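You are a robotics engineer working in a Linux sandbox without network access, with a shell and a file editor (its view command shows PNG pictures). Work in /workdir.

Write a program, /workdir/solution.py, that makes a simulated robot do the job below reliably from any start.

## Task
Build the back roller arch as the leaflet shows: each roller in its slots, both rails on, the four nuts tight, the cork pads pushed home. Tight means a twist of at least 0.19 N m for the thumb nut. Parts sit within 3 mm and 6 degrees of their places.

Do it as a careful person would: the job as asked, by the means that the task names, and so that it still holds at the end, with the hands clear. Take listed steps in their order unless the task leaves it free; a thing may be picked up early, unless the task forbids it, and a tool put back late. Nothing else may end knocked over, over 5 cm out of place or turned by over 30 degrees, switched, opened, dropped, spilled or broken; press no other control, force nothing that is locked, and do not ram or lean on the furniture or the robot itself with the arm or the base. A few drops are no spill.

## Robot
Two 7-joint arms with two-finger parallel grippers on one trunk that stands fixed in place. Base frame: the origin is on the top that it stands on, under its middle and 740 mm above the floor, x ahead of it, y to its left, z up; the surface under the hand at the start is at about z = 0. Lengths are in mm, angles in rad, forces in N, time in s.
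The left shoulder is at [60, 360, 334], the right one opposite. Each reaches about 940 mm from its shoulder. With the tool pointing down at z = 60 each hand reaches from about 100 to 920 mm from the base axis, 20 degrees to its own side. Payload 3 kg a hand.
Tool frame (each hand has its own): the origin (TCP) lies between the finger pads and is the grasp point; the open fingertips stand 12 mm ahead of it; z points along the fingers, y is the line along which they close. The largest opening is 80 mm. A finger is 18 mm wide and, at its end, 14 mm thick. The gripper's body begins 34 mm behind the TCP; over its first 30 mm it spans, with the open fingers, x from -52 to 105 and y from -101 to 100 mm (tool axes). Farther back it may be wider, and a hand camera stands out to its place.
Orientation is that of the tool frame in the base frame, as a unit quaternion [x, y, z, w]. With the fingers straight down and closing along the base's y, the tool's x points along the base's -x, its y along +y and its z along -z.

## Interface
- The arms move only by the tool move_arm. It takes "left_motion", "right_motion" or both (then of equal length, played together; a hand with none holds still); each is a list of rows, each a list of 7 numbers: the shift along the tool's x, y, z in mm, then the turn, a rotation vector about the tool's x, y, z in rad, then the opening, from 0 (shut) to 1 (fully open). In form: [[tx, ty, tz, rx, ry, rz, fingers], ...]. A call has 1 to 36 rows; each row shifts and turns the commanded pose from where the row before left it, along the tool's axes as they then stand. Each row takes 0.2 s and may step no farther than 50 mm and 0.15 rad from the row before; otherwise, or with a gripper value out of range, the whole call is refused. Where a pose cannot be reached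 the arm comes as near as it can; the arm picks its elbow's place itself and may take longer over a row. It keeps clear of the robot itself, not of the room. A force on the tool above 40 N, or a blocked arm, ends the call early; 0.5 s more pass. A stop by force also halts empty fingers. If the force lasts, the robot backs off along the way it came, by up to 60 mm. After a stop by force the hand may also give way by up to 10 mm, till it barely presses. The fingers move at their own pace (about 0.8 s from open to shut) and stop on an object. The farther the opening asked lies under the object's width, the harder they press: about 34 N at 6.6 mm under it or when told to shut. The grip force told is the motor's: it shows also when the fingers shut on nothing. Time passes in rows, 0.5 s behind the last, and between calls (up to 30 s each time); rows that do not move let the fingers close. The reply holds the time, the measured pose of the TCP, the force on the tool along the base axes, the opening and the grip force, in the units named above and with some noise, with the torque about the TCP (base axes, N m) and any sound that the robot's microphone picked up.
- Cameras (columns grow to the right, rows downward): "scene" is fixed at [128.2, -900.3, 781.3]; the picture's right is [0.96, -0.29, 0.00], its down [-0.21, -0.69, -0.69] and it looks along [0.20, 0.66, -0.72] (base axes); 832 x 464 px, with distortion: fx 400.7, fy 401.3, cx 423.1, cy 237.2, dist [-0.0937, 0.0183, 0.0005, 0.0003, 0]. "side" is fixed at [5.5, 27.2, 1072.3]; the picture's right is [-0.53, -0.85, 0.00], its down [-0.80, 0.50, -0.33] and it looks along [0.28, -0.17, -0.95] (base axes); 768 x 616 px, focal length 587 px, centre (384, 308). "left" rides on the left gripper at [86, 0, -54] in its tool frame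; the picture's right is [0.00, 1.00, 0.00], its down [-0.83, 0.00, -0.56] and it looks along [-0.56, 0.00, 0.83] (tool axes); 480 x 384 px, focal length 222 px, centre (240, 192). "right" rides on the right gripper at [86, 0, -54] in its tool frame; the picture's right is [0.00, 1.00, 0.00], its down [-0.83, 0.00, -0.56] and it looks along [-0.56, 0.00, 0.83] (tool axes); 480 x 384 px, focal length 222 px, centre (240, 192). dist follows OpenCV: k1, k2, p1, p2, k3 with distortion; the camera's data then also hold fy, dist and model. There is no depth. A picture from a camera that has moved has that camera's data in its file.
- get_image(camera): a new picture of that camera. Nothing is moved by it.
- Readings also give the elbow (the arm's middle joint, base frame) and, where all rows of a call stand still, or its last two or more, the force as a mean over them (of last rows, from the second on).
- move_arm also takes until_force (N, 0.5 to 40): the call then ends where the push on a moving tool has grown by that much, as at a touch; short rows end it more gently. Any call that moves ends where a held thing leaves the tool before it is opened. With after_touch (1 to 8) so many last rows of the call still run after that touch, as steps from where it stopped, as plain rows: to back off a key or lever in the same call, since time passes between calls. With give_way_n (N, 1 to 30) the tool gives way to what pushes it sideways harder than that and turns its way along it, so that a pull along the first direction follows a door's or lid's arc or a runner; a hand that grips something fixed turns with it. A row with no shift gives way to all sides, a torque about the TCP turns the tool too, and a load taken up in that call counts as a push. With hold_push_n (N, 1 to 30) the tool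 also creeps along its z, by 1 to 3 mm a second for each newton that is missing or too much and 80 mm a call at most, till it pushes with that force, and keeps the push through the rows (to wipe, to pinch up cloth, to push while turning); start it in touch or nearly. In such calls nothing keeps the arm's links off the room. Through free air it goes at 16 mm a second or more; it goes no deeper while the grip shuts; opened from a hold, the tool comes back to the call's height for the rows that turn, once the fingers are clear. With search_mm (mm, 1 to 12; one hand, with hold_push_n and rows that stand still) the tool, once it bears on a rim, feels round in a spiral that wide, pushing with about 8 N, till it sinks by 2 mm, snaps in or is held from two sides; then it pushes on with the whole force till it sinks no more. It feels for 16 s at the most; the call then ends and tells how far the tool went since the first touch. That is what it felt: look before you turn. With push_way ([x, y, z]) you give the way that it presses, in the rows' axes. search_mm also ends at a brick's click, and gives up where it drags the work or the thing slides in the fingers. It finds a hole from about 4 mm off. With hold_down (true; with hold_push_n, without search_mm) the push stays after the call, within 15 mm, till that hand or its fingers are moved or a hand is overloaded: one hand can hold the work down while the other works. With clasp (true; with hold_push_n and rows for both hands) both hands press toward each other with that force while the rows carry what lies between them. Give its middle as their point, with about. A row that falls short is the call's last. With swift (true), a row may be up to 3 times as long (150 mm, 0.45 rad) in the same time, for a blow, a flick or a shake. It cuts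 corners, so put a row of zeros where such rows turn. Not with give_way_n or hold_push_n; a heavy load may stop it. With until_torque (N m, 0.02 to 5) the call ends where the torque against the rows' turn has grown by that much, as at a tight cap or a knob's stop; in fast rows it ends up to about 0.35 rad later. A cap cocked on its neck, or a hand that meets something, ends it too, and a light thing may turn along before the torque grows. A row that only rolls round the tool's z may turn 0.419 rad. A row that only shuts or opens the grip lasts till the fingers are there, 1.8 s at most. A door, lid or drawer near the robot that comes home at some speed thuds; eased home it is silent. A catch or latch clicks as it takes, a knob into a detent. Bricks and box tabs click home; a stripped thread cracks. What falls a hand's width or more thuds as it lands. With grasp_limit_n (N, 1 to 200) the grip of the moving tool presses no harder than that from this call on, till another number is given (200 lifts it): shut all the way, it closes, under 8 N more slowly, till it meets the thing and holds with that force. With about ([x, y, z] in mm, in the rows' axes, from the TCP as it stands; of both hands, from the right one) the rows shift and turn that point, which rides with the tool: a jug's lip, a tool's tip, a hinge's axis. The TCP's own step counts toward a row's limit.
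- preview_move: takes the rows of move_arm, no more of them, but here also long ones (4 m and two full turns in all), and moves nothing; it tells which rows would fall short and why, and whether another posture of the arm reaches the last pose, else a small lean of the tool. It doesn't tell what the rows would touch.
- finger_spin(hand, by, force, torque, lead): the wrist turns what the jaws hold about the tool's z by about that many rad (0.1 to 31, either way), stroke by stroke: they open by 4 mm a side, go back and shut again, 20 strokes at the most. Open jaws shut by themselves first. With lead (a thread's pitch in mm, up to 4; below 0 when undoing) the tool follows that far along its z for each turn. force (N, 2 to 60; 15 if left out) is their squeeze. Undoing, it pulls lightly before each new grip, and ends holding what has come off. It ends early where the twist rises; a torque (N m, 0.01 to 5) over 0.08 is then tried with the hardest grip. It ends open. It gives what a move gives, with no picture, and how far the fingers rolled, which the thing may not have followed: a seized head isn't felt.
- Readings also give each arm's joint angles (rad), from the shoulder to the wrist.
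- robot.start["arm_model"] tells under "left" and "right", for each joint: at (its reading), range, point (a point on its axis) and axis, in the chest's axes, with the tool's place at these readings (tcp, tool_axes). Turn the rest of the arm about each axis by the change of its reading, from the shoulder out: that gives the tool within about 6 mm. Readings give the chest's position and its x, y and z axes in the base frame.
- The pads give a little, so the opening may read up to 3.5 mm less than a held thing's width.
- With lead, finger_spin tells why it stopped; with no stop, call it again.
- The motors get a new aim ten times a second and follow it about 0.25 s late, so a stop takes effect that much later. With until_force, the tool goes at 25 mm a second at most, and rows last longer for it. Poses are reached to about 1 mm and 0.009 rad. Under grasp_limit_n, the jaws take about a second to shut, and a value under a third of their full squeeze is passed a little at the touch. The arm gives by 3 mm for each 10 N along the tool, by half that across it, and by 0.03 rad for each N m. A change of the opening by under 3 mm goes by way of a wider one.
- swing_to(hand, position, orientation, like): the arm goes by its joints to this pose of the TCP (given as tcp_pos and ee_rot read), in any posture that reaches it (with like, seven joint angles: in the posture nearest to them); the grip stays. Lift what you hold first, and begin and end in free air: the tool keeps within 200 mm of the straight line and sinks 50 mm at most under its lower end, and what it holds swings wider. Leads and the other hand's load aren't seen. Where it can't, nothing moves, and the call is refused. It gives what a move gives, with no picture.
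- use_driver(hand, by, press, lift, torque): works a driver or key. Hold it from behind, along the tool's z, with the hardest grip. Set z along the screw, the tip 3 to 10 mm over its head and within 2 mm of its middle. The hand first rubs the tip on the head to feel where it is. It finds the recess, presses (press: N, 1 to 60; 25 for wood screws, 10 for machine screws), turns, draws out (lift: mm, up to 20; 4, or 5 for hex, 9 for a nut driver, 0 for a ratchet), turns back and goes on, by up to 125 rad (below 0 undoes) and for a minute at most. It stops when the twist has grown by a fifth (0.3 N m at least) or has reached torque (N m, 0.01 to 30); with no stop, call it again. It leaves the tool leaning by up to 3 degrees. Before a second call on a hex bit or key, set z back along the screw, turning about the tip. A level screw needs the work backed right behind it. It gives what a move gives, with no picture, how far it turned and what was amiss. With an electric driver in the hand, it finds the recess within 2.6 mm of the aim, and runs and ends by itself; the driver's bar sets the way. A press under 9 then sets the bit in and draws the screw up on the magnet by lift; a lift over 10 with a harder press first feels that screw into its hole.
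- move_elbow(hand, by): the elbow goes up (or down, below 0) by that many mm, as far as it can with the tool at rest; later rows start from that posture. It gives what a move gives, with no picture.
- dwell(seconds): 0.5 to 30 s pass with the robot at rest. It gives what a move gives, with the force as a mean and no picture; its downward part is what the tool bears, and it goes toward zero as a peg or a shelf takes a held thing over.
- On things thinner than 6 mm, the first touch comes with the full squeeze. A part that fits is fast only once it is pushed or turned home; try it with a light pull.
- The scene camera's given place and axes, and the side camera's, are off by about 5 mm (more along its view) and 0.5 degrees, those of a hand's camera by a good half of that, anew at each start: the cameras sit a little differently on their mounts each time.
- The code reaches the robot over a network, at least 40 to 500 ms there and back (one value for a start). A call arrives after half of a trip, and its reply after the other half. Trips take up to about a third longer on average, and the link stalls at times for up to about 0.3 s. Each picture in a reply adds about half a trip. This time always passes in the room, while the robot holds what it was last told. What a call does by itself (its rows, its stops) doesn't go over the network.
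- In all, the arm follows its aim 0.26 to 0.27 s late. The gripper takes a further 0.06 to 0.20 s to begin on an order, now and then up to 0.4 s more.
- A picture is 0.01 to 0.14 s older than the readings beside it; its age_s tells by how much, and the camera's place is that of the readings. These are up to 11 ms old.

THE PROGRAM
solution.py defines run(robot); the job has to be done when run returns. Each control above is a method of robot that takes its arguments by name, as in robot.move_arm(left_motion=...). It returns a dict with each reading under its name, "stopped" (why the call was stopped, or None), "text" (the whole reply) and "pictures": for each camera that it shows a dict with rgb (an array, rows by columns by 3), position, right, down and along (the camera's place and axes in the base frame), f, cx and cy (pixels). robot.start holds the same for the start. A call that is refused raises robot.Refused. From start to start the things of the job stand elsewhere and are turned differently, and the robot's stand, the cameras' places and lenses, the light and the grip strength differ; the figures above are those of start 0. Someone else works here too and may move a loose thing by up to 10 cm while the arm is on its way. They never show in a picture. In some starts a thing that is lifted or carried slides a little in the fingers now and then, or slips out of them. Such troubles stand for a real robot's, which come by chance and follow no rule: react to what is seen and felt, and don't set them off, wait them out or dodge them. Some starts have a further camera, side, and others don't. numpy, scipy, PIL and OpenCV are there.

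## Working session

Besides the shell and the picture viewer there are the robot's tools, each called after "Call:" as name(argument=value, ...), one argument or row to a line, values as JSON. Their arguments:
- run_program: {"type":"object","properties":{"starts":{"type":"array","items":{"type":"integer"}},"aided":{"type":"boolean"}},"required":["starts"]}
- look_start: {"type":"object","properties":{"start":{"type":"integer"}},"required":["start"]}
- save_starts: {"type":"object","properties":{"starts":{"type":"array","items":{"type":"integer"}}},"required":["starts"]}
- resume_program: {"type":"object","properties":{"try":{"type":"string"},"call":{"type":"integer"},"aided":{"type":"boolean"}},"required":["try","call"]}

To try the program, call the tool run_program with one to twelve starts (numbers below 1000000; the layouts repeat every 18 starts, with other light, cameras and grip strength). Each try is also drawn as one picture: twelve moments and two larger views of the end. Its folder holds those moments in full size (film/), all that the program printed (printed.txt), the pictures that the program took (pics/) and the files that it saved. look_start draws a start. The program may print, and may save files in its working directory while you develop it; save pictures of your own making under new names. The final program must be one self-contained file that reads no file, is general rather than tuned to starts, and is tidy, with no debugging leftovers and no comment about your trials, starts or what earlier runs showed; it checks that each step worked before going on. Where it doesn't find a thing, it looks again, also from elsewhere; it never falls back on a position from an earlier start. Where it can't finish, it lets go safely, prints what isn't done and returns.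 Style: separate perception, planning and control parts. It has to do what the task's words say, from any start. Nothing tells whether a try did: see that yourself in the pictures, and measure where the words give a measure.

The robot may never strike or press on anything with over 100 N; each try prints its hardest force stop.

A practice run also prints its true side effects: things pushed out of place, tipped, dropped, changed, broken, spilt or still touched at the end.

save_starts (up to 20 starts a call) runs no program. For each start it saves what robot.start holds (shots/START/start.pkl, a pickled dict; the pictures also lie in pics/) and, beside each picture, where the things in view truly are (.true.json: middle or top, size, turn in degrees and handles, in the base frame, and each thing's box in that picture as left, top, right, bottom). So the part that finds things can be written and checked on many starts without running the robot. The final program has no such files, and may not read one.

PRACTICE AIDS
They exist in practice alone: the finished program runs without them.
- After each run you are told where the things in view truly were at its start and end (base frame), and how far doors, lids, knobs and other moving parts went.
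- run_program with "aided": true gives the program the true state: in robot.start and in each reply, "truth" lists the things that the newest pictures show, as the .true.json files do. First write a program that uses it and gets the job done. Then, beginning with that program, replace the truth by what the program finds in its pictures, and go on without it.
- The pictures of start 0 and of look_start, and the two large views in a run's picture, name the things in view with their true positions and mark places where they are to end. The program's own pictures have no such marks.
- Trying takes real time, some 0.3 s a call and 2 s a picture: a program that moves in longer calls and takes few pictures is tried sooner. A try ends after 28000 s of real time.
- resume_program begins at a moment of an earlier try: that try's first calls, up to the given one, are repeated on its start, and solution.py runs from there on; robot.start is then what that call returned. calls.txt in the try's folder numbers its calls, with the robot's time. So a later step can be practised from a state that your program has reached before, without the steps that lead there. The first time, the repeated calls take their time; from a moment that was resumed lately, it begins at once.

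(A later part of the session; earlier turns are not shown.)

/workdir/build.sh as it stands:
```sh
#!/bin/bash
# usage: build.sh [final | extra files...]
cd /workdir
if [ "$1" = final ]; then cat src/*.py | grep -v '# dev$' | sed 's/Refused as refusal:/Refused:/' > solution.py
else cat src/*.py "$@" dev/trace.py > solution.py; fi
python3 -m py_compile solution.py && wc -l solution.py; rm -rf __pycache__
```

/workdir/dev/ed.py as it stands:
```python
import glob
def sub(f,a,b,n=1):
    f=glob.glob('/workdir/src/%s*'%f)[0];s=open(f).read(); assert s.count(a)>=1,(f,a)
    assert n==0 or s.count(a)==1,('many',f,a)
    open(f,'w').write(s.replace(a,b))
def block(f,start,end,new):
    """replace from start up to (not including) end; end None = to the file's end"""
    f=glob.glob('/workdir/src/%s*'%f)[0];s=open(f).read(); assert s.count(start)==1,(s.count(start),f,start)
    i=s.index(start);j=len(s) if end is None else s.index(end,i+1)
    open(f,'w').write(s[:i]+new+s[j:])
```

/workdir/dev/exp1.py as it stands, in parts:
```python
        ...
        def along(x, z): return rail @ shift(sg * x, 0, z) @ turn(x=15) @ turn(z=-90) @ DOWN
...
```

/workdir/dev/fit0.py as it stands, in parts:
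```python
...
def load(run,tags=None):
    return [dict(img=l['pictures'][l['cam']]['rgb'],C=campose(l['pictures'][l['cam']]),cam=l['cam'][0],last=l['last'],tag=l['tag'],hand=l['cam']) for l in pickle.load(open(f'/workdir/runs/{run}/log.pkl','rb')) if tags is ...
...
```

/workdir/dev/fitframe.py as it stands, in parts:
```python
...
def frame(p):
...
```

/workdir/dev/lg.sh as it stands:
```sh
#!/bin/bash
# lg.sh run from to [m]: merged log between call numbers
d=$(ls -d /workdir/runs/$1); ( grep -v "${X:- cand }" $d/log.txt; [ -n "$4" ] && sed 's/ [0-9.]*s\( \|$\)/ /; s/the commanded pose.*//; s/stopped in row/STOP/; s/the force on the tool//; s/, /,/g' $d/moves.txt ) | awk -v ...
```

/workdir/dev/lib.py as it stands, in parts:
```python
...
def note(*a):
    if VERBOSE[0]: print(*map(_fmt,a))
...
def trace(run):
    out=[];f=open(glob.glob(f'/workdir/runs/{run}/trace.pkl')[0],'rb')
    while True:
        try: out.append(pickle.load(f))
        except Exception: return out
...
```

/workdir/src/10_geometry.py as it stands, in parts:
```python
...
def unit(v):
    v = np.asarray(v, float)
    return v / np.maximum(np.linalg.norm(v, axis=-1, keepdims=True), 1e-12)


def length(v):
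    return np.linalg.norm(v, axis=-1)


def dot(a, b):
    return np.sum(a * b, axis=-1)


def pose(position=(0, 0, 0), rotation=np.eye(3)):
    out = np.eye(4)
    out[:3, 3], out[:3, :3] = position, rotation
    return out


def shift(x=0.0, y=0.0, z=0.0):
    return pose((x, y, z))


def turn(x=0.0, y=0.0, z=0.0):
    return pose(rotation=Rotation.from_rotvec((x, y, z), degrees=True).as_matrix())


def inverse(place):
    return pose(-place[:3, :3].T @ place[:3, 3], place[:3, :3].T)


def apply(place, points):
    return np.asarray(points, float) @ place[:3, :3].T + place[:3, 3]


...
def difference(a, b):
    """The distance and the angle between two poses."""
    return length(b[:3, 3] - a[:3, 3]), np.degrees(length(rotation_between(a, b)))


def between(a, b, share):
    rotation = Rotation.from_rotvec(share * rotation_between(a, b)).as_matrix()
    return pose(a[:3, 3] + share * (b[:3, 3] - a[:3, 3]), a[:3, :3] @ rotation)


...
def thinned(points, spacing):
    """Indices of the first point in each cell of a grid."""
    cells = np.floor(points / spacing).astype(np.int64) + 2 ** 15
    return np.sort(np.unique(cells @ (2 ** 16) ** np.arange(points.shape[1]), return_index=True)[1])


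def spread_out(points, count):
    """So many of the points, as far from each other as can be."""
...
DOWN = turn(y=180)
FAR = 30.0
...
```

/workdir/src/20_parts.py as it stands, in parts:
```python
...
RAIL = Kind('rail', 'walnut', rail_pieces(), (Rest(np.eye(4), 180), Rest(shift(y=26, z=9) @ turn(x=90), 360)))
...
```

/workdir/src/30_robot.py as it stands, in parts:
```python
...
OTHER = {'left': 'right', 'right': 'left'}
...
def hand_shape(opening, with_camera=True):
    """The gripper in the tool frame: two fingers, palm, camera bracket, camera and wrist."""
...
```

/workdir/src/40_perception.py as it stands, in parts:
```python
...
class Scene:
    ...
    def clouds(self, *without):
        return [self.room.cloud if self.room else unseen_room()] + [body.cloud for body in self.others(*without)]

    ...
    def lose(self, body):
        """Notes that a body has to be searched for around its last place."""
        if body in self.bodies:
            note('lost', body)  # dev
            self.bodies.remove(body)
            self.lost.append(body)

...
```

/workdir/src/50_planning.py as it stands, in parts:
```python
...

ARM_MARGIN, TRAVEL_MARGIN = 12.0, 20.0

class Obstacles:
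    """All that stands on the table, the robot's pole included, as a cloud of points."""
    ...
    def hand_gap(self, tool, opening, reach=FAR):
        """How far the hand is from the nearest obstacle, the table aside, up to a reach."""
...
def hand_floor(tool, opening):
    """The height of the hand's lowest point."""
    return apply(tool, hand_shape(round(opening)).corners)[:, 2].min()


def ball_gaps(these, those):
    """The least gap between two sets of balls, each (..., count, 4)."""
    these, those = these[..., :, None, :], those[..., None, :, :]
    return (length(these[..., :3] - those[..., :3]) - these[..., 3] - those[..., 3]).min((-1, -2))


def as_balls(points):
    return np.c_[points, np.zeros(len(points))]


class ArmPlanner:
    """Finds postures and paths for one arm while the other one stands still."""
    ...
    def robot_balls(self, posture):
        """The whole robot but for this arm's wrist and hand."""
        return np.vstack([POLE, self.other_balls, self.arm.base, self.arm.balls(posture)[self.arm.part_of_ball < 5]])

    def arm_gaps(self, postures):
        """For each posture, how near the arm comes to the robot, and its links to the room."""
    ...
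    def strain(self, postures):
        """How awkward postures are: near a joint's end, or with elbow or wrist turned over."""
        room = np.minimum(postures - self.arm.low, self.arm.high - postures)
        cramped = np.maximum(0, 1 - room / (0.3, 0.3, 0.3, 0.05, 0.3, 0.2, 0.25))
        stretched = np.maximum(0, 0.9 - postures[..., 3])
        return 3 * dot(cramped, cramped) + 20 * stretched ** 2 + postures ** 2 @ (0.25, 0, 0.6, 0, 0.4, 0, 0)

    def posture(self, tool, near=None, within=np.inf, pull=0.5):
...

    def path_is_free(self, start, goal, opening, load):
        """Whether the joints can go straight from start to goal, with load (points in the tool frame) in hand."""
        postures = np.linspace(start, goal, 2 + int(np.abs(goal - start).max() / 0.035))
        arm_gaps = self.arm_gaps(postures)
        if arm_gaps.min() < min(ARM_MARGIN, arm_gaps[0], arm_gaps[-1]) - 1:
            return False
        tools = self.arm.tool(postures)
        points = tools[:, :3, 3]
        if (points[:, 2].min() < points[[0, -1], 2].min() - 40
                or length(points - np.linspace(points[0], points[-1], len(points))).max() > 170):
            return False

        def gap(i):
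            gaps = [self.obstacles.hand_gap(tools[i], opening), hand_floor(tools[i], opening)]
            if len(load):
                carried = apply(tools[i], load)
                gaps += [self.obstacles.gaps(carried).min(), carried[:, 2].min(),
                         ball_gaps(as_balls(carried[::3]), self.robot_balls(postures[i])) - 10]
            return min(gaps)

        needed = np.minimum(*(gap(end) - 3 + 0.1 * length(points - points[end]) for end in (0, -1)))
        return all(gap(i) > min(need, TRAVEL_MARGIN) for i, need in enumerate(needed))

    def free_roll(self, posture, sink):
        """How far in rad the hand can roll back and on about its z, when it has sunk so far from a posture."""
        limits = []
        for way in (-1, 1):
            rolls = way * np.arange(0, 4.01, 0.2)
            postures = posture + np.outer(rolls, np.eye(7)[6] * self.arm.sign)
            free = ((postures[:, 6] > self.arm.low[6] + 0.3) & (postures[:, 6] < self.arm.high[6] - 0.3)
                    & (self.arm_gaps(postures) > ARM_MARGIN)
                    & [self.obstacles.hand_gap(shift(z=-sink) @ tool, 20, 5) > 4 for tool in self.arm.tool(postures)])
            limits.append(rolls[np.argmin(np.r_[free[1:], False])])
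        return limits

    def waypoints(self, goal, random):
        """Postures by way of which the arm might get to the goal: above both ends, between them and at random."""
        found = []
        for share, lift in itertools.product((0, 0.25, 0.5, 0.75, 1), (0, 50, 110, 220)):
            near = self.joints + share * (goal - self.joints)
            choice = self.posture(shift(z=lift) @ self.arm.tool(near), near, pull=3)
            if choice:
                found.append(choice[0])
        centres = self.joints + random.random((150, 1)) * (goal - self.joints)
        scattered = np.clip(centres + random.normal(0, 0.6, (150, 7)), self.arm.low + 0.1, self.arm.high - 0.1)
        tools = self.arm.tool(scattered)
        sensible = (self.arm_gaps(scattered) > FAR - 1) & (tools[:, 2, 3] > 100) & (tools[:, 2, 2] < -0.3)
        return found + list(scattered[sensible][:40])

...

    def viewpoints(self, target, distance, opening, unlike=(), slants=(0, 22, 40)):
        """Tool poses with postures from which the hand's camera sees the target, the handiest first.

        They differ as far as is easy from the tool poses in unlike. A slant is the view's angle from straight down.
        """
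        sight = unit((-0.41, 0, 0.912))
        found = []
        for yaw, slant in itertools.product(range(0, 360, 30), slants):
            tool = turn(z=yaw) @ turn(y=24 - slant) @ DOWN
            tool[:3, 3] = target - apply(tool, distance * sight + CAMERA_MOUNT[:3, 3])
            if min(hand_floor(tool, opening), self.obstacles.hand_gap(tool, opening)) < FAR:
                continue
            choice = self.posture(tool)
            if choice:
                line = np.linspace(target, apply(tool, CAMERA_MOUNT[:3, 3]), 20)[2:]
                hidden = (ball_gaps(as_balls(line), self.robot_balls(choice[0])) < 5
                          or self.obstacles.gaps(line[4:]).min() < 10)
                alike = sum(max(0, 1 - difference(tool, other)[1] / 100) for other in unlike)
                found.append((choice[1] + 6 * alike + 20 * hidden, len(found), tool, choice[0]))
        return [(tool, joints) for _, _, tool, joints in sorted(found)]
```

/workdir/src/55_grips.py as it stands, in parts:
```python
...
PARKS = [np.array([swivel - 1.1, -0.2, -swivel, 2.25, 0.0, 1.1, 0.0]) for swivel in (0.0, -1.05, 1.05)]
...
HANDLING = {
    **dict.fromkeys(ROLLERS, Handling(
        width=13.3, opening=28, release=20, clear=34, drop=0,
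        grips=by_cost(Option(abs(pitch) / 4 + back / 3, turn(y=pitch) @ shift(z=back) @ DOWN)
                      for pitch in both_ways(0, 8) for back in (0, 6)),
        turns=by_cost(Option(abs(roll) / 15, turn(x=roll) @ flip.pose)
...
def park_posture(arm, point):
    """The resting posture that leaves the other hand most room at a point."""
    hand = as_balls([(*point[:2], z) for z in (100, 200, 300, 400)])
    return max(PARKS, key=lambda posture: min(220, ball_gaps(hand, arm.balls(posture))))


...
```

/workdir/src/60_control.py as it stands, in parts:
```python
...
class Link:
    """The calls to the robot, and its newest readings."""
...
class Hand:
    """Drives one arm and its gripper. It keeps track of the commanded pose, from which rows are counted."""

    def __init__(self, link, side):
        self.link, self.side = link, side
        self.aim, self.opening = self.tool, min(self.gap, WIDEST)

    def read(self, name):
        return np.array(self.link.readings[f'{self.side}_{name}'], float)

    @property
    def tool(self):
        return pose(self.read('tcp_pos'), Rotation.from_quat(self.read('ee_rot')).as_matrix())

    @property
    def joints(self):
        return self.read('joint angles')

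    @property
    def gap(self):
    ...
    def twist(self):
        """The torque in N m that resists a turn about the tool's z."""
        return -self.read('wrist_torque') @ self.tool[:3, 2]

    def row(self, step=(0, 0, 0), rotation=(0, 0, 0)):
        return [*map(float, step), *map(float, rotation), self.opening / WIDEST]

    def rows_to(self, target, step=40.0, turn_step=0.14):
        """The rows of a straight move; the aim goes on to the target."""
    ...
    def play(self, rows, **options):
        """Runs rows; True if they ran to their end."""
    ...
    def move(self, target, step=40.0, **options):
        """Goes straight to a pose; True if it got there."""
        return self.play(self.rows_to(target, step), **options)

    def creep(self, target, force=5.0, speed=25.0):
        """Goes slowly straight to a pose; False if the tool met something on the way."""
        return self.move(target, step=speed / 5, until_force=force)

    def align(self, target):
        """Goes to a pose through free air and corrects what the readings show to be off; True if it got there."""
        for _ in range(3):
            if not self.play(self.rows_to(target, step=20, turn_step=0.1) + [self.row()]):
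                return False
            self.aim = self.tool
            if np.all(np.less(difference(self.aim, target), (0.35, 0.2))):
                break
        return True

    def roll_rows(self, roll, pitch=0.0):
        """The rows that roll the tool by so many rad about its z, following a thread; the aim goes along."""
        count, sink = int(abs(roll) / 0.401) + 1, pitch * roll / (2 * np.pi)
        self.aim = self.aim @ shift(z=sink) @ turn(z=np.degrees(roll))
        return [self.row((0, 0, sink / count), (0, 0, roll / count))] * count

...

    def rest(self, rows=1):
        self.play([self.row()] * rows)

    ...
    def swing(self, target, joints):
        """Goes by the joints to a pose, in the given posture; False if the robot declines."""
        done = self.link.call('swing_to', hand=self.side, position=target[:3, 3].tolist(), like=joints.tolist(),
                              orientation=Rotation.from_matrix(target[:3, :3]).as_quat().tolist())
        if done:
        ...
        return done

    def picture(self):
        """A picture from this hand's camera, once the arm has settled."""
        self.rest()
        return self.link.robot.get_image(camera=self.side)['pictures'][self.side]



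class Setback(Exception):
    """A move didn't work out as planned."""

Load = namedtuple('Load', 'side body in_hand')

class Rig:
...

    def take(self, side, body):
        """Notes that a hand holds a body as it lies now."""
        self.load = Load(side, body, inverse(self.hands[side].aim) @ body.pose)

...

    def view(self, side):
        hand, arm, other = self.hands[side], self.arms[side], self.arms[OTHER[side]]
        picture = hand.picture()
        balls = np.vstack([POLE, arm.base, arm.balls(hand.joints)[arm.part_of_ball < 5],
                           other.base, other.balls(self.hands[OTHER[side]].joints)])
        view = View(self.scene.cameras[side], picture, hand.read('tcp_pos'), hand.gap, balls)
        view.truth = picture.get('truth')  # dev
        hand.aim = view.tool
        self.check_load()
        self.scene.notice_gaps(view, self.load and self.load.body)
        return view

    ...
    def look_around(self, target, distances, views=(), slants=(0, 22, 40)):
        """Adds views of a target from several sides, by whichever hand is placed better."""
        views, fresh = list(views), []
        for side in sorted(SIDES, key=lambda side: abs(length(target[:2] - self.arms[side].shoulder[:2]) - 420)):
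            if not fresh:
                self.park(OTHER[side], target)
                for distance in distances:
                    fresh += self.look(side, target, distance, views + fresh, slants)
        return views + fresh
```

```bash
cd /workdir/dev && cat t18.py && python3 t18.py '015*' | cut -c1-200 | head -60
```

```text
from lib import *
ok=[]
for run in sorted(glob.glob('/workdir/runs/'+sys.argv[1])):
    T=trace(run.split('/')[-1]);arms=armsof(T);last=T[0][2];seen=set()
    for i,(n,k,r) in enumerate(T):
        if n=='swing_to':
            h=k['hand'];A=arms[h];q=np.array(k['like']);q0=np.array(last[h+'_joint angles']);o=OTHER[h]
            P=ArmPlanner(A,q0,Obstacles([]),arms[o],np.array(last[o+'_joint angles']))
            room=np.minimum(q-A.low,A.high-q);L=np.linspace(q0,q,15);tl=A.tool(L)
            dev=max(difference(between(tl[0],tl[-1],s),t)[1] for s,t in zip(np.linspace(0,1,15),tl))
            row=(room.min(),room.argmin(),P.arm_gaps(L).min(),min(P.obstacles.hand_gap(t,30,60) for t in tl),dev,np.abs(q-q0).max())
            if isinstance(r,str):
                if tuple(q.round(2)) not in seen: pr(run[-7:],i,h[0],tl[0][:3,3].round(),tl[-1][:3,3].round(),q,*row)
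                seen.add(tuple(q.round(2)))
            else: ok.append(row+(np.abs(np.array(r[h+'_joint angles'])-q).max()*(not r['stopped']),))
        if isinstance(r,dict) and 'left_tcp_pos' in r: last=r
ok=np.array(ok);print(A.low,A.high);print(np.percentile(ok,[0,1,5,50,95,99,100],axis=0))
start40 53 l [362. 130. 690.] [187. 552. 788.] [-0.33 -1.32 -0.13  2.25 -0.58  1.05  0.02] 0.41 1 32.00 60.00 3.26 0.66
start40 99 r [ 288. -785.  301.] [ 279. -791.  349.] [-1.1  -0.2  -0.    2.25  0.    1.1   0.  ] 0.79 3 -34.15 60.00 1.43 1.03
start40 162 l [279. 790. 348.] [247. 510. 636.] [-0.74 -1.15  0.08  2.29 -0.09  1.49 -0.25] 0.58 1 32.00 60.00 1.96 0.95
start40 231 l [595.  56. 705.] [291. 463. 716.] [-0.8  -1.07  0.02  2.13  0.44  1.47  0.05] 0.65 1 31.91 60.00 9.67 1.46
start40 491 l [ 273. -112.  156.] [266. 199. 752.] [ 0.05 -1.14  0.18  2.1   0.36  1.32 -0.35] 0.59 1 32.00 60.00 9.75 1.33
start45 53 l [369. 129. 742.] [184. 556. 802.] [-0.32 -1.28 -0.13  2.2  -0.61  1.09 -0.09] 0.44 1 32.00 60.00 4.16 0.79
start45 237 r [ 298. -407.   74.] [ 456. -278.  146.] [ 0.73 -0.09 -0.56  2.76 -1.05  0.38 -1.97] 0.28 3 32.00 60.00 7.42 1.13
start45 239 r [ 370. -157.  178.] [ 364. -120.  165.] [ 0.77 -0.08 -0.04  2.62 -0.29  0.81 -2.18] 0.41 3 32.00 60.00 13.36 1.55
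start45 240 r [ 370. -157.  178.] [ 430. -130.  171.] [ 0.69 -0.06 -0.11  2.65 -0.67  0.51 -2.15] 0.38 3 32.00 60.00 7.45 1.17
start45 271 l [599. 459. 772.] [ 414. -226.  792.] [0.28 0.12 0.79 1.24 0.16 0.76 0.23] 1.14 3 32.00 60.00 5.84 0.84
start45 352 r [ 270. -795.  301.] [ 279. -791.  349.] [-1.1  -0.2  -0.    2.25  0.    1.1   0.  ] 0.79 3 -3.77 60.00 1.93 1.12
start45 483 l [192.  64. 262.] [216. 389. 590.] [ 0.03 -1.41  0.22  2.5  -0.45  1.67 -1.56] 0.32 1 31.72 60.00 7.32 0.86
start50 132 r [ 291. -475.   74.] [ 570. -190.  260.] [ 1.82  0.39 -1.21  2.46  1.37 -0.24 -1.25] 0.34 5 31.81 60.00 8.19 0.91
start50 135 r [ 381. -744.  191.] [ 325. -259.  154.] [-0.43 -0.61  0.86  3.01  1.07  0.85 -0.71] 0.02 3 31.78 60.00 25.35 1.92
start50 641 r [ 446. -566.   64.] [ 276. -358.  159.] [-1.94  0.3   2.14  2.78  2.66 -0.57 -1.4 ] 0.00 5 17.01 60.00 19.31 2.53
start50 642 r [ 446. -566.   64.] [ 373. -432.  120.] [-1.54  0.3   1.57  2.74  2.02 -0.36 -1.19] 0.21 5 31.72 60.00 11.50 1.89
start50 645 r [ 471. -515.   70.] [ 351. -415.  128.] [-1.63  0.29  1.7   2.75  2.19 -0.41 -1.25] 0.17 5 31.72 60.00 6.28 1.42
start50 646 r [ 471. -515.   70.] [ 414. -458.  103.] [-1.32  0.29  1.26  2.71  1.72 -0.25 -1.1 ] 0.33 3 32.00 60.00 2.92 0.95
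start52 655 l [293. 503. 311.] [258. 351. 659.] [-0.22 -1.16 -0.05  2.21  0.33  1.69  0.6 ] 0.56 1 32.00 60.00 5.29 0.55
[-2.86 -1.73 -2.86  0.1  -2.86 -0.58 -3.65] [2.86 1.73 2.86 3.04 2.86 3.12 2.08]
[[  0.     0.     7.31  26.86   0.     0.01   0.  ]
 [  0.03   0.    11.72  42.53   0.     0.03   0.  ]
 [  0.08   1.    16.15  60.     0.14   0.25   0.  ]
 [  0.67   3.    32.    60.     2.45   0.87   0.02]
 [  1.17   3.    32.    60.    42.54   2.39   0.1 ]
 [  1.36   6.    32.    60.   179.7    3.49   0.24]
 [  1.46   6.    32.    60.   180.     4.4    0.6 ]]
```

```bash
cd /workdir && for s in 40 45 50 52; do awk '/PLAN/{k=$5 $6} /lowered/{ if (k ~ /rail|thumb/) print FILENAME, substr(k,1,5), $0}' runs/015_start$s/log.txt | sed 's/runs.015_start//; s/.log.txt//; s/  */ /g' | cut -c1-100; done | head -60; W=150 dev/lg.sh 015_start50 322 345 m
```

```text
40 rail< 791 #459 lowered 0 height 18.65 tipping 0.01 [-0.4 1.2 -0.5]
40 rail< 804 #472 lowered 1 height 18.58 tipping 0.02 [ 0.6 1.3 -0.9]
40 rail< 810 #477 lowered 2 height 19.18 tipping 0.00 [-1. -0.4 -0.5]
40 rail< 817 #482 lowered 3 height 12.48 tipping -0.00 [ 0.3 -1.5 1.2]
45 rail< 613 #378 lowered 0 height 11.04 tipping 0.02 [-0.7 -0.4 0.6]
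50 rail< 558 #340 lowered 0 height 19.12 tipping 0.07 [0.4 0.2 0.3]
50 rail< 573 #353 lowered 1 height 11.90 tipping 0.04 [-0.8 -0.6 0. ]
50 rail< 620 #390 lowered 0 height 11.85 tipping -0.06 [ 1.3 -1.9 -0.8]
50 thumb 668 #423 lowered 0 height 7.62 tipping -0.04 [ 1.1 0.7 -0.4]
50 thumb 793 #503 lowered 0 height 8.31 tipping 0.02 [-0.9 -0.4 -0.7]
50 thumb 913 #579 lowered 0 height 9.11 tipping -0.05 [-0.1 -0.1 -0.1]
52 rail< 609 #349 lowered 0 height 24.71 tipping 0.01 [-0.1 -0.4 0.6]
52 rail< 624 #362 lowered 1 height 21.93 tipping -0.13 [-0.3 -0.4 -0.2]
52 rail< 630 #367 lowered 2 height 21.93 tipping -0.04 [ 0.3 -0.5 0.9]
52 rail< 636 #372 lowered 3 height 21.93 tipping 0.10 [ 0. -0.8 1.1]
52 rail< 641 #377 lowered 4 height 21.63 tipping 0.01 [ 0.2 0.1 -0.1]
52 rail< 647 #382 lowered 5 height 21.63 tipping -0.08 [ 0.6 -1.2 1. ]
52 rail< 662 #395 lowered 6 height 20.73 tipping 0.06 [-0.1 0.5 0.3]
52 rail< 668 #400 lowered 7 height 19.53 tipping -0.01 [ 0.9 -0.4 0.4]
52 rail< 674 #405 lowered 8 height 20.03 tipping 0.06 [ 0. -0.5 0.1]
52 rail< 681 #410 lowered 9 height 17.33 tipping -0.06 [-0.1 4.1 -1.4]
52 rail< 818 #486 lowered 0 height 11.13 tipping 0.05 [-0.2 0.3 -0.2]
52 rail< 949 #534 lowered 0 height 22.38 tipping -0.02 [0. 0. 0.8]
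52 rail< 986 #541 lowered 1 height 22.99 tipping 0.10 [1.3 0.5 0.9]
52 rail< 992 #546 lowered 2 height 23.09 tipping 0.13 [-0.3 1.1 0.8]
52 rail< 998 #551 lowered 3 height 22.49 tipping 0.08 [-0.2 -0.2 0.4]
52 rail< 1004 #556 lowered 4 height 23.09 tipping 0.02 [0.2 0.6 1.7]
52 rail< 1009 #561 lowered 5 height 23.29 tipping 0.04 [ 0.2 0.5 -0.1]
#322 move_ r 1 <369.8 -146.1 196.3|101.0 -0.0 0.2> F [-0.9,0.4,-0.2] M [0.01,-0.01,-0.02] gap 17.7 
#323 fit rail<374.5 -167.7 143.2|-79.1 -0.2 0.5> [1.87 0.94] sup 0.93 s 1.73 1 ERR [0.3 2.3 0.2] yaw -0.1 tilt 1
#323 fit frame<310.0 -180.1 -0.0|-79.0> [0.63 0.13] sup 0.63 col None spr 0.24 1 ERR [-0. -0.1 1.4]
#324 move_ r 5 <371.6 -146.5 119.9|100.9 -0.3 0.7> F [-0.3,-1.4,-0.4] M [0.0,0.01,-0.02] gap 17.7 
#325 move_ r 2 <370.3 -147.0 121.9|100.9 -0.3 0.7> F [-0.2,0.8,0.0] M [0.01,-0.01,0.0] gap 17.7 
#326 move_ r 2 <370.2 -145.2 121.0|100.9 -0.0 0.3> F [0.7,1.0,-0.5] M [-0.01,-0.02,0.01] gap 17.7 
#327 swing l 0 <361.1 479.0 226.5|37.3 -16.8 -60.5> F [0.4,0.3,-0.8] M [0.02,-0.02,0.0] gap 19.8 
#328 swing l 0 <231.7 143.7 199.8|-37.7 11.9 -40.9> F [0.5,0.2,0.4] M [-0.02,0.03,0.02] gap 19.8 
#329 swing l 0 <345.2 -20.5 245.2|-90.0 -6.0 -0.2> F [0.3,0.1,-0.2] M [0.0,0.02,0.01] gap 19.8 
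#330 move_ l 1 <345.1 -20.2 245.3|-89.8 -6.1 -0.1> F [-0.5,0.5,1.0] M [0.01,-0.02,0.02] gap 19.8 
#332 swing l 0 <400.3 17.8 244.5|-149.9 -35.8 -0.1> F [0.0,-0.8,0.1] M [0.0,-0.03,0.03] gap 19.8 
#333 move_ l 1 <400.2 17.6 244.6|-149.9 -35.8 -0.1> F [0.0,-0.6,0.2] M [0.0,0.0,0.02] gap 19.8 
#335 move_ r 1 <370.3 -145.2 121.0|100.9 -0.0 0.3> F [-1.2,-0.3,0.0] M [0.04,-0.01,0.0] gap 17.7 
#336 fit rail<374.7 -168.8 68.1|-79.0 -0.0 -0.1> [1.93 0.55] sup 0.71 s 1.29 1 ERR [-0.2 0.3 0.1]
#336 fit frame<309.5 -180.0 -0.0|-79.1> [0.52 0.12] sup 0.63 s 0.10 1 ERR [-0.5 0. 1.4]
#337 move_ r 2 <369.9 -143.7 110.4|100.9 -0.0 0.3> F [0.1,0.2,-0.9] M [0.02,-0.03,0.01] gap 17.7 
#338 move_ r 2 <370.3 -144.4 108.7|100.9 -0.0 0.3> F [0.3,-0.2,-1.0] M [0.05,0.05,0.01] gap 17.7 
#339 move_ r 2 <369.8 -144.2 109.5|100.9 -0.4 0.0> F [-0.7,0.0,-0.2] M [0.01,0.0,0.02] gap 17.7 
#340 move_ r 8 <369.4 -143.3 102.0|100.9 -0.3 -0.0> F [0.4,0.2,0.3] M [-0.06,-0.01,-0.04] gap 17.7 STOP 5 (right hand): changed by as much as was aske
#340 lowered 0 height 19.12 tipping 0.07 [0.4 0.2 0.3]
#341 move_ r 2 <369.1 -144.3 107.6|100.9 -0.0 0.3> F [0.2,-1.0,0.5] M [0.0,0.0,0.0] gap 17.7 
#342 swing l 0 <384.2 9.4 141.1|-150.2 -36.1 0.2> F [-0.2,0.0,-0.7] M [-0.02,-0.05,0.02] gap 19.8 
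#343 move_ l 1 <384.2 9.4 141.4|-150.2 -35.9 0.2> F [-0.5,-0.1,0.8] M [0.03,0.0,-0.01] gap 19.8 
#345 swing l 0 <327.1 17.6 164.3|-60.0 -20.9 -0.3> F [-0.3,-0.2,0.9] M [-0.01,-0.01,0.0] gap 19.8 
```

```bash
cd /workdir && W=150 dev/lg.sh 015_start50 349 356 m; cat > dev/exp3.py <<'E'

def run(robot):
    link = Link(robot); h = Hand(link, 'right'); h.opening = 0
    R = turn(z=100.9) @ DOWN; home = pose((369.7, -144.9, 82.9), R[:3, :3])
    def show(tag):
        stop = h.stopped; F = h.read('force'); M = h.read('wrist_torque') @ R[:3, :3]; say = [l for l in link.readings['text'].split('\n') if not l.startswith(('left', 'right_', 'chest', 'truth', 't:', 'stop'))]
        r = robot.get_image(camera='right')
        t = min((t for t in r['truth'] if t['name'] == 'curved rail'), key=lambda t: length(np.array(t['centre']) - h.tool[:3, 3]))
        f = [t for t in r['truth'] if t['name'] == 'arch frame'][0]
        note(tag, 'stop' if stop else '', (apply(inverse(home), h.tool[:3, 3]) * (1, 1, -1)).round(1), 'F', F, 'M', M[1], t['foot_top_z'], t['tilt'], f['centre'][:2], say)
    for off in [(0, 0), (1.2, 0), (-1.2, 0), (0, 1.2), (0, -1.2), (2.4, 0), (-2.4, 0), (0, 2.4), (0, -2.4)]:
        g = home @ shift(*off)
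        h.move(shift(z=27) @ g)
        h.creep(shift(z=11.5) @ g, force=9, speed=10); show('push %s' % (off,))
        if h.stopped:
            h.play([h.row()] * 2, hold_push_n=5, search_mm=4); h.aim = h.tool; show('   search')
        h.creep(pose((*h.aim[:2, 3], 82.9 + 27), R[:3, :3]), force=12)
E
./build.sh dev/exp3.py
```

```text
#349 fit rail<373.8 -167.6 54.4|-79.1 -0.3 0.2> [0.40 0.46] sup 0.52 s 1.19 17 ERR [-0.3 0.5 0.4]
#349 fit frame<309.8 -180.0 -0.0|-79.1> [0.27 0.02] sup 0.66 s 0.13 1 ERR [-0.2 -0. 1.4]
#350 move_ r 2 <370.4 -143.7 109.4|100.9 -0.0 0.3> F [-0.4,0.7,0.0] M [0.03,0.01,0.0] gap 17.7 
#351 move_ r 2 <370.1 -144.7 109.3|100.4 -0.4 0.8> F [-0.6,-0.3,-0.6] M [0.02,-0.01,-0.02] gap 17.7 
#352 move_ r 2 <369.3 -144.2 109.2|101.2 -0.3 0.1> F [0.9,0.0,-0.1] M [0.06,0.01,0.04] gap 17.7 
#353 move_ r 8 <369.9 -144.7 95.1|100.9 -0.6 0.3> F [-0.8,-0.6,0.0] M [0.02,0.0,0.02] gap 17.7 
#353 lowered 1 height 11.90 tipping 0.04 [-0.8 -0.6 0. ]
#354 move_ r 1 <369.8 -144.5 95.0|100.9 -0.6 0.3> F [0.1,-0.6,0.4] M [0.0,-0.03,-0.01] gap 23.7 
#355 move_ r 4 <370.2 -146.2 114.9|100.9 -0.6 0.3> F [0.2,0.3,-0.5] M [-0.01,0.01,0.0] gap 23.7 
#356 move_ r 3 <369.7 -145.4 156.3|100.9 -0.6 0.3> F [-1.0,0.0,0.3] M [-0.05,0.01,0.01] gap 23.7 
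2159 solution.py
```

Call:
resume_program(
  try="015_start50",
  call=335,
  aided=true,
)

```text
start 50: the program ran to its end; ended at 629 s after 42 calls; force stops 0; side effects: ra rail1 is still touched; picture: runs/019_start50/film.png
truly, at the start (base frame, mm): arch frame middle [310.0, -180.0, 37.0], turned -79.0 degrees; smooth roller middle [401.0, 253.0, 18.0], turned -95.0 degrees; ridged roller middle [141.0, 153.0, 18.0], turned -17.0 degrees; ball roller middle [290.0, -420.0, 24.0], turned -90.0 degrees; ridged roller middle [290.0, -476.0, 24.0], turned -90.0 degrees; ball roller middle [295.0, 64.0, 24.0], turned -90.0 degrees; ridged roller middle [359.0, -657.0, 18.0], turned -113.0 degrees; smooth roller middle [291.0, -532.0, 24.0], turned -90.0 degrees; curved rail middle [140.0, -137.0, 26.0], turned -85.0 degrees; cork pad middle [462.0, 132.0, 14.0], turned -2.0 degrees; curved rail middle [451.0, -146.0, 26.0], turned -88.0 degrees; cork pad middle [568.0, 139.0, 14.0], turned -160.0 degrees; thumb nut middle [447.0, -565.0, 8.0], turned 138.0 degrees; thumb nut middle [402.0, -466.0, 8.0], turned -52.0 degrees; thumb nut middle [462.0, -434.0, 8.0], turned 163.0 degrees; thumb nut middle [494.0, -495.0, 8.0], turned -79.0 degrees
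truly, at the end (base frame, mm): arch frame middle [309.0, -179.0, 37.0], turned -79.0 degrees; smooth roller middle [332.0, -296.0, 37.0], turned 101.0 degrees; ridged roller middle [309.0, -179.0, 68.0], turned -79.0 degrees; ball roller middle [316.0, -218.0, 64.0], turned -79.0 degrees; ridged roller middle [324.0, -257.0, 54.0], turned -79.0 degrees; ball roller middle [300.0, -139.0, 64.0], turned 101.0 degrees; ridged roller middle [293.0, -101.0, 54.0], turned -79.0 degrees; smooth roller middle [285.0, -61.0, 37.0], turned 101.0 degrees; curved rail middle [140.0, -137.0, 26.0], turned -85.0 degrees; cork pad middle [462.0, 132.0, 14.0], turned -2.0 degrees; curved rail middle [378.0, -166.0, 82.0], turned -80.0 degrees; cork pad middle [568.0, 139.0, 14.0], turned -160.0 degrees; thumb nut middle [447.0, -565.0, 8.0], turned 138.0 degrees; thumb nut middle [402.0, -466.0, 8.0], turned -52.0 degrees; thumb nut middle [462.0, -434.0, 8.0], turned 163.0 degrees; thumb nut middle [494.0, -495.0, 8.0], turned -79.0 degrees
```

```bash
cd /workdir && cut -c1-260 runs/019*/log.txt | sed 's/  */ /g'
```

```text
558 #3 push (0, 0) [-0. -0.9 11.1] F [-0.2 0.1 -1.2] M -0.01 [40.00 94.00] 1 [309.00 -180.00] [right joints allow a turn about the tool's z of: [3.142, -2.618]]
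562 #7 push (1.2, 0) stop [ 0.4 -0.2 18.6] F [-0.8 2.5 -0.1] M -0.05 [45.00 104.00] 1 [309.00 -180.00] [right joints allow a turn about the tool's z of: [3.142, -2.443]]
581 #9 search [-1. -1.9 9.5] F [-0.1 -0.2 0.1] M -0.03 [35.00 95.00] 2 [309.00 -180.00] [right joints allow a turn about the tool's z of: [3.142, -2.618] the right tool went since the first touch: [1.7, 1.9, 1.3]]
586 #13 push (-1.2, 0) [-0.8 -0.1 12.5] F [-0.1 0.4 -1.3] M 0.01 [39.00 97.00] 1 [309.00 -180.00] [right joints allow a turn about the tool's z of: [3.142, -2.443]]
590 #17 push (0, 1.2) [-0.5 1. 11.9] F [-0.3 0.1 -0.6] M 0.02 [40.00 95.00] 1 [309.00 -180.00] [right joints allow a turn about the tool's z of: [3.142, -2.443]]
595 #21 push (0, -1.2) [ 0.6 -1.4 12.3] F [-0.9 -1.2 1.6] M -0.13 [31.00 103.00] 3 [309.00 -180.00] [right joints allow a turn about the tool's z of: [3.142, -2.443]]
600 #25 push (2.4, 0) [ 2. -0.6 13.3] F [0.6 3.3 0.5] M 0.10 [31.00 105.00] 3 [309.00 -180.00] [right joints allow a turn about the tool's z of: [3.142, -2.443]]
604 #29 push (-2.4, 0) [-2.5 -0.3 13.9] F [-0.6 -4.1 2. ] M -0.06 [36.00 102.00] 2 [309.00 -179.00] [right joints allow a turn about the tool's z of: [3.142, -2.443]]
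608 #33 push (0, 2.4) stop [ 0.2 1.9 20.5] F [-0.3 -0.2 1.5] M 0.06 [50.00 103.00] 1 [309.00 -179.00] [right joints allow a turn about the tool's z of: [3.142, -2.443]]
616 #35 search stop [-5.3 2.8 9.5] F [0. 1. 0.2] M 0.10 [30.00 104.00] 3 [309.00 -179.00] [right joints allow a turn about the tool's z of: [3.142, -2.618] the right tool went since the first touch: [-1.9, 4.9, -11.0]]
620 #39 push (0, -2.4) stop [ 0.3 -3. 20.1] F [-0.8 -0.2 0.4] M -0.06 [50.00 103.00] 0 [309.00 -179.00] [right joints allow a turn about the tool's z of: [3.142, -2.443]]
628 #41 search stop [-0.6 -5.1 11.8] F [ 0.4 -0.7 1.3] M -0.02 [30.00 104.00] 3 [309.00 -179.00] [right joints allow a turn about the tool's z of: [3.316, -2.443] the right tool went since the first touch: [2.0, 1.3, -8.3]]
629 #42 real 67.81 cpu 0.34
```

```bash
cd /workdir && cat > tmp/e1.py <<'E'
import sys; sys.path.insert(0,'/workdir/dev')
from ed import *
sub('50','ARM_MARGIN, TRAVEL_MARGIN = 12.0, 20.0','ARM_MARGIN = 12.0')
sub('50','''        return 3 * dot(cramped, cramped) + 20 * stretched ** 2 + postures ** 2 @ (0.25, 0, 0.6, 0, 0.4, 0, 0)
''','''        turned_over = np.maximum(0, np.abs(postures[..., [2, 4]]) - 0.9).sum(-1)
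        return (3 * dot(cramped, cramped) + 20 * stretched ** 2 + 4 * turned_over
                + postures ** 2 @ (0.25, 0, 0.6, 0, 0.4, 0, 0))
''')
block('50','    def path_is_free(','    def free_roll(','')
block('50','    def waypoints(','    def viewpoints(','')
open('/workdir/src/50_planning.py','a').write('''

class Router:
    """Finds a path of straight legs in joint space on which hand and load keep a margin to everything.

    The load is a set of points in the tool frame. Only towards the start and the goal may the margin taper off.
    """
    MOST_CHECKS = 110

    def __init__(self, planner, goal, opening, load, margin):
        self.planner, self.arm, self.start, self.goal = planner, planner.arm, planner.joints, goal
        self.opening, self.load, self.margin = opening, load, margin
        self.extremes = spread_out(np.vstack([hand_shape(round(opening)).corners, load]), 8)
        self.ends = [(apply(self.arm.tool(end), self.extremes), self.gap(end)) for end in (self.start, goal)]
        self.arm_gaps = planner.arm_gaps(np.array([self.start, goal]))

    def gap(self, posture):
        tool, obstacles = self.arm.tool(posture), self.planner.obstacles
        gaps = [obstacles.hand_gap(tool, self.opening, self.margin), hand_floor(tool, self.opening)]
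        if len(self.load):
            carried = apply(tool, self.load)
            gaps += [obstacles.gaps(carried, self.margin).min(), carried[:, 2].min(),
                     ball_gaps(as_balls(carried[::3]), self.planner.robot_balls(posture)) - 5]
        return min(gaps)

    def has_room(self, posture):
        points = apply(self.arm.tool(posture), self.extremes)
        needed = min(gap - 3 + length(points - end).max() * self.margin / 160 for end, gap in self.ends)
        return self.gap(posture) >= min(needed, self.margin)

    def leg_is_free(self, a, b):
        postures = np.linspace(a, b, 2 + int(np.abs(b - a).max() / 0.035))
        points = self.arm.tool(postures)[:, :3, 3]
        coarse_first = sorted(range(1, len(postures)), key=lambda i: -(i & -i))
        return (points[:, 2].min() > points[[0, -1], 2].min() - 40
                and length(points - np.linspace(points[0], points[-1], len(points))).max() < 170
                and all(self.has_room(postures[i]) for i in coarse_first)
                and self.planner.arm_gaps(postures[::2]).min() > min(ARM_MARGIN, *self.arm_gaps) - 1)

    def waypoints(self, random):
        """Postures by way of which the arm might go: above the direct path, around both ends and at random."""
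        lifts = [(share, (0, 0, up)) for share in (0, 0.25, 0.5, 0.75, 1) for up in (50, 110, 220)]
        lifts += [(share, random.uniform((-150, -130, 30), (100, 130, 200))) for share in 9 * [0, 1]]
        found = []
        for share, lift in lifts:
            near = self.start + share * (self.goal - self.start)
            if choice := self.planner.posture(shift(*lift) @ self.arm.tool(near), near, pull=3):
                found.append(choice[0])
        centres = self.start + random.random((200, 1)) * (self.goal - self.start)
        scattered = np.clip(centres + random.normal(0, 0.5, (200, 7)), self.arm.low + 0.1, self.arm.high - 0.1)
        tools = self.arm.tool(scattered)
        scattered = scattered[(np.abs(tools[:, 2, 3] - 310) < 190) & (tools[:, 2, 2] < -0.5)][:30]
        found += list(scattered[self.planner.arm_gaps(scattered) > FAR - 1]) if len(scattered) else []
        return [posture for posture in found if self.arm.tool(posture)[2, 3] < 540 and self.has_room(posture)]

    def path(self, random):
        """The postures at which the legs of a short free path end, or None."""
        def effort(a, b):
            return 0.5 + length((a - b) * (1, 1.3, 0.8, 1, 0.5, 0.5, 0.4))

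        if min(self.arm_gaps[1], self.ends[1][1]) < 0:
            return None
        if self.leg_is_free(self.start, self.goal):
            return [self.goal]
        nodes = [self.start, self.goal] + self.waypoints(random)
        queue, reached, checks = [(0.0, 0.0, [0])], set(), 0
        while queue and checks < self.MOST_CHECKS:
            _, spent, path = heapq.heappop(queue)
            here = path[-1]
            checks += here not in reached
            if here in reached or (here and not self.leg_is_free(nodes[path[-2]], nodes[here])):
                continue
            if here == 1:
                return [nodes[i] for i in path[1:]]
            reached.add(here)
            for i in set(range(len(nodes))) - reached:
                cost = spent + effort(nodes[here], nodes[i])
                heapq.heappush(queue, (cost + (effort(nodes[i], self.goal) if i != 1 else 0), cost, path + [i]))
        return None


def route(planner, goal, opening, load, random):
    """A path with a wide margin if there is one, else with a narrow one, else None."""
    paths = (Router(planner, goal, opening, load, margin).path(random) for margin in (40.0, 25.0, 14.0))
    return next(filter(None, paths), None)
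''')

block('60','    def creep(self','    def roll_rows(','''    def creep(self, target, force=5.0, speed=25.0):
        """Goes slowly straight to a pose; False if the tool met something on the way."""
        start, way = self.aim, target[:3, 3] - self.aim[:3, 3]
        if self.move(target, step=speed / 5, until_force=force):
            return True
        self.aim = between(start, target, dot(self.tool[:3, 3] - start[:3, 3], unit(way)) / max(length(way), 1))
        return False

    def follow(self, tools):
        """Goes through a series of poses; True if it got to the last."""
        return self.play([row for tool in tools for row in self.rows_to(tool)])

''')
block('60','    def roll_rows(','    def rest(','''    def roll_rows(self, roll, pitch=0.0, step=0.401):
        """The rows that roll the tool by so many rad about its z, following a thread; the aim goes along."""
        count, sink = int(abs(roll) / step) + 1, pitch * roll / (2 * np.pi)
        self.aim = self.aim @ shift(z=sink) @ turn(z=np.degrees(roll))
        return [self.row((0, 0, sink / count), (0, 0, roll / count))] * count

    def roll_until(self, roll, torque, pitch=0.0, step=0.401):
        """Rolls the tool about its z; True if it was stopped because the twist grew by so many N m."""
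        return (not self.play(self.roll_rows(roll, pitch, step), until_torque=torque)
                and 'torque' in str(self.link.readings['stopped']))

''')
block('60','    @property\n    def twist(','    def row(','')
sub('60','''['pictures'][self.side]



class''','''['pictures'][self.side]


class''')
block('60','    def take(self','    def view(self','''    def take(self, side, body, tool):
        """Notes that a hand, at this pose, holds a body as that lies now."""
        self.load = Load(side, body, inverse(tool) @ body.pose)

    def check_load(self):
        """Keeps the carried part's pose up to date, and notices when it has left the fingers."""
        if self.load:
            side, body, in_hand = self.load
            body.pose = self.hands[side].tool @ in_hand
            if self.hands[side].gap < HANDLING[body.kind].width - 3:
                self.hands[side].rest(3)
            if self.hands[side].gap < 3:
                self.load = None
                self.scene.lose(body)
                raise Setback(f'a {body.kind.name} slipped out of the fingers')

    def planner(self, side):
        carried = [self.load.body] if self.load and self.load.side == side else []
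        return ArmPlanner(self.arms[side], self.hands[side].joints, Obstacles(self.scene.clouds(*carried)),
                          self.arms[OTHER[side]], self.hands[OTHER[side]].joints)

    def bulk(self, side):
        """Points in a tool's frame that its load may take up; a rail can tip between the fingers."""
        if not self.load or self.load.side != side:
            return np.zeros((0, 3))
        kind = self.load.body.kind
        points = np.vstack([apply(turn(y=pitch) @ self.load.in_hand, kind.sparse)
                            for pitch in ((0, -6, 6) if kind is RAIL else (0,))])
        return points[thinned(points, 8)]

    def travel(self, side, tool, joints):
        """Brings a hand to a pose in a given posture; False if no way was found."""
        hand, arm = self.hands[side], self.arms[side]
        for _ in range(3):
            path = route(self.planner(side), joints, hand.gap, self.bulk(side), self.random)
            if path is None:
                note('no route', side, tool)  # dev
                return False
            for posture in path:
                target = tool if posture is joints else arm.tool(posture)
                if not hand.swing(target, posture):
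                    leg = np.linspace(hand.joints, posture, 2 + int(np.abs(posture - hand.joints).max() / 0.1))
                    hand.follow([*arm.tool(leg[1:-1]), target])
                if hand.stopped:
                    self.check_load()
                    raise Bump('an arm was stopped on its way')
                self.check_load()
                if difference(hand.tool, target)[0] > 5 or np.abs(hand.joints - posture).max() > 0.8:
                    break
            else:
                return True
        return False

    def park(self, side, posture=PARKS[0]):
        return (np.abs(posture - self.hands[side].joints).max() < 0.25
                or self.travel(side, self.arms[side].tool(posture), posture))

    def make_room(self, side, point):
        """Takes the other arm out of the way of this one's work at a point."""
        posture = park_posture(self.arms[OTHER[side]], point)
        if not self.park(OTHER[side], posture):
            self.park(side)
            self.park(OTHER[side], posture)

''')
sub('60','        hand.aim = view.tool\n','')
sub('60','self.park(OTHER[side], target)','self.make_room(side, target)')
sub('60','''Load = namedtuple(''','''class Bump(Setback):
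    """An arm has met something where nothing was known to be."""


Load = namedtuple(''')
E
python3 tmp/e1.py; python3 - <<'E'
import sys; sys.path.insert(0,'/workdir/dev')
import pickle
f=open('/workdir/runs/018_start50/trace.pkl','rb')
seen=set()
while True:
    try: n,k,r=pickle.load(f)
    except Exception: break
    if isinstance(r,dict) and r.get('stopped'): seen.add(r['stopped'])
print(seen)
E
```

```text
{'stopped in row 22 (right hand): the torque grew by the amount asked; the commanded pose is now the measured one', 'stopped in row 19 (right hand): the torque grew by the amount asked; the commanded pose is now the measured one', 'stopped in row 18 (right hand): the torque grew by the amount asked; the commanded pose is now the measured one', 'stopped in row 17 (right hand): the torque grew by the amount asked; the commanded pose is now the measured one', 'stopped in row 2 (right hand): the torque grew by the amount asked; the commanded pose is now the measured one', 'stopped in row 23 (right hand): the torque grew by the amount asked; the commanded pose is now the measured one'}
```

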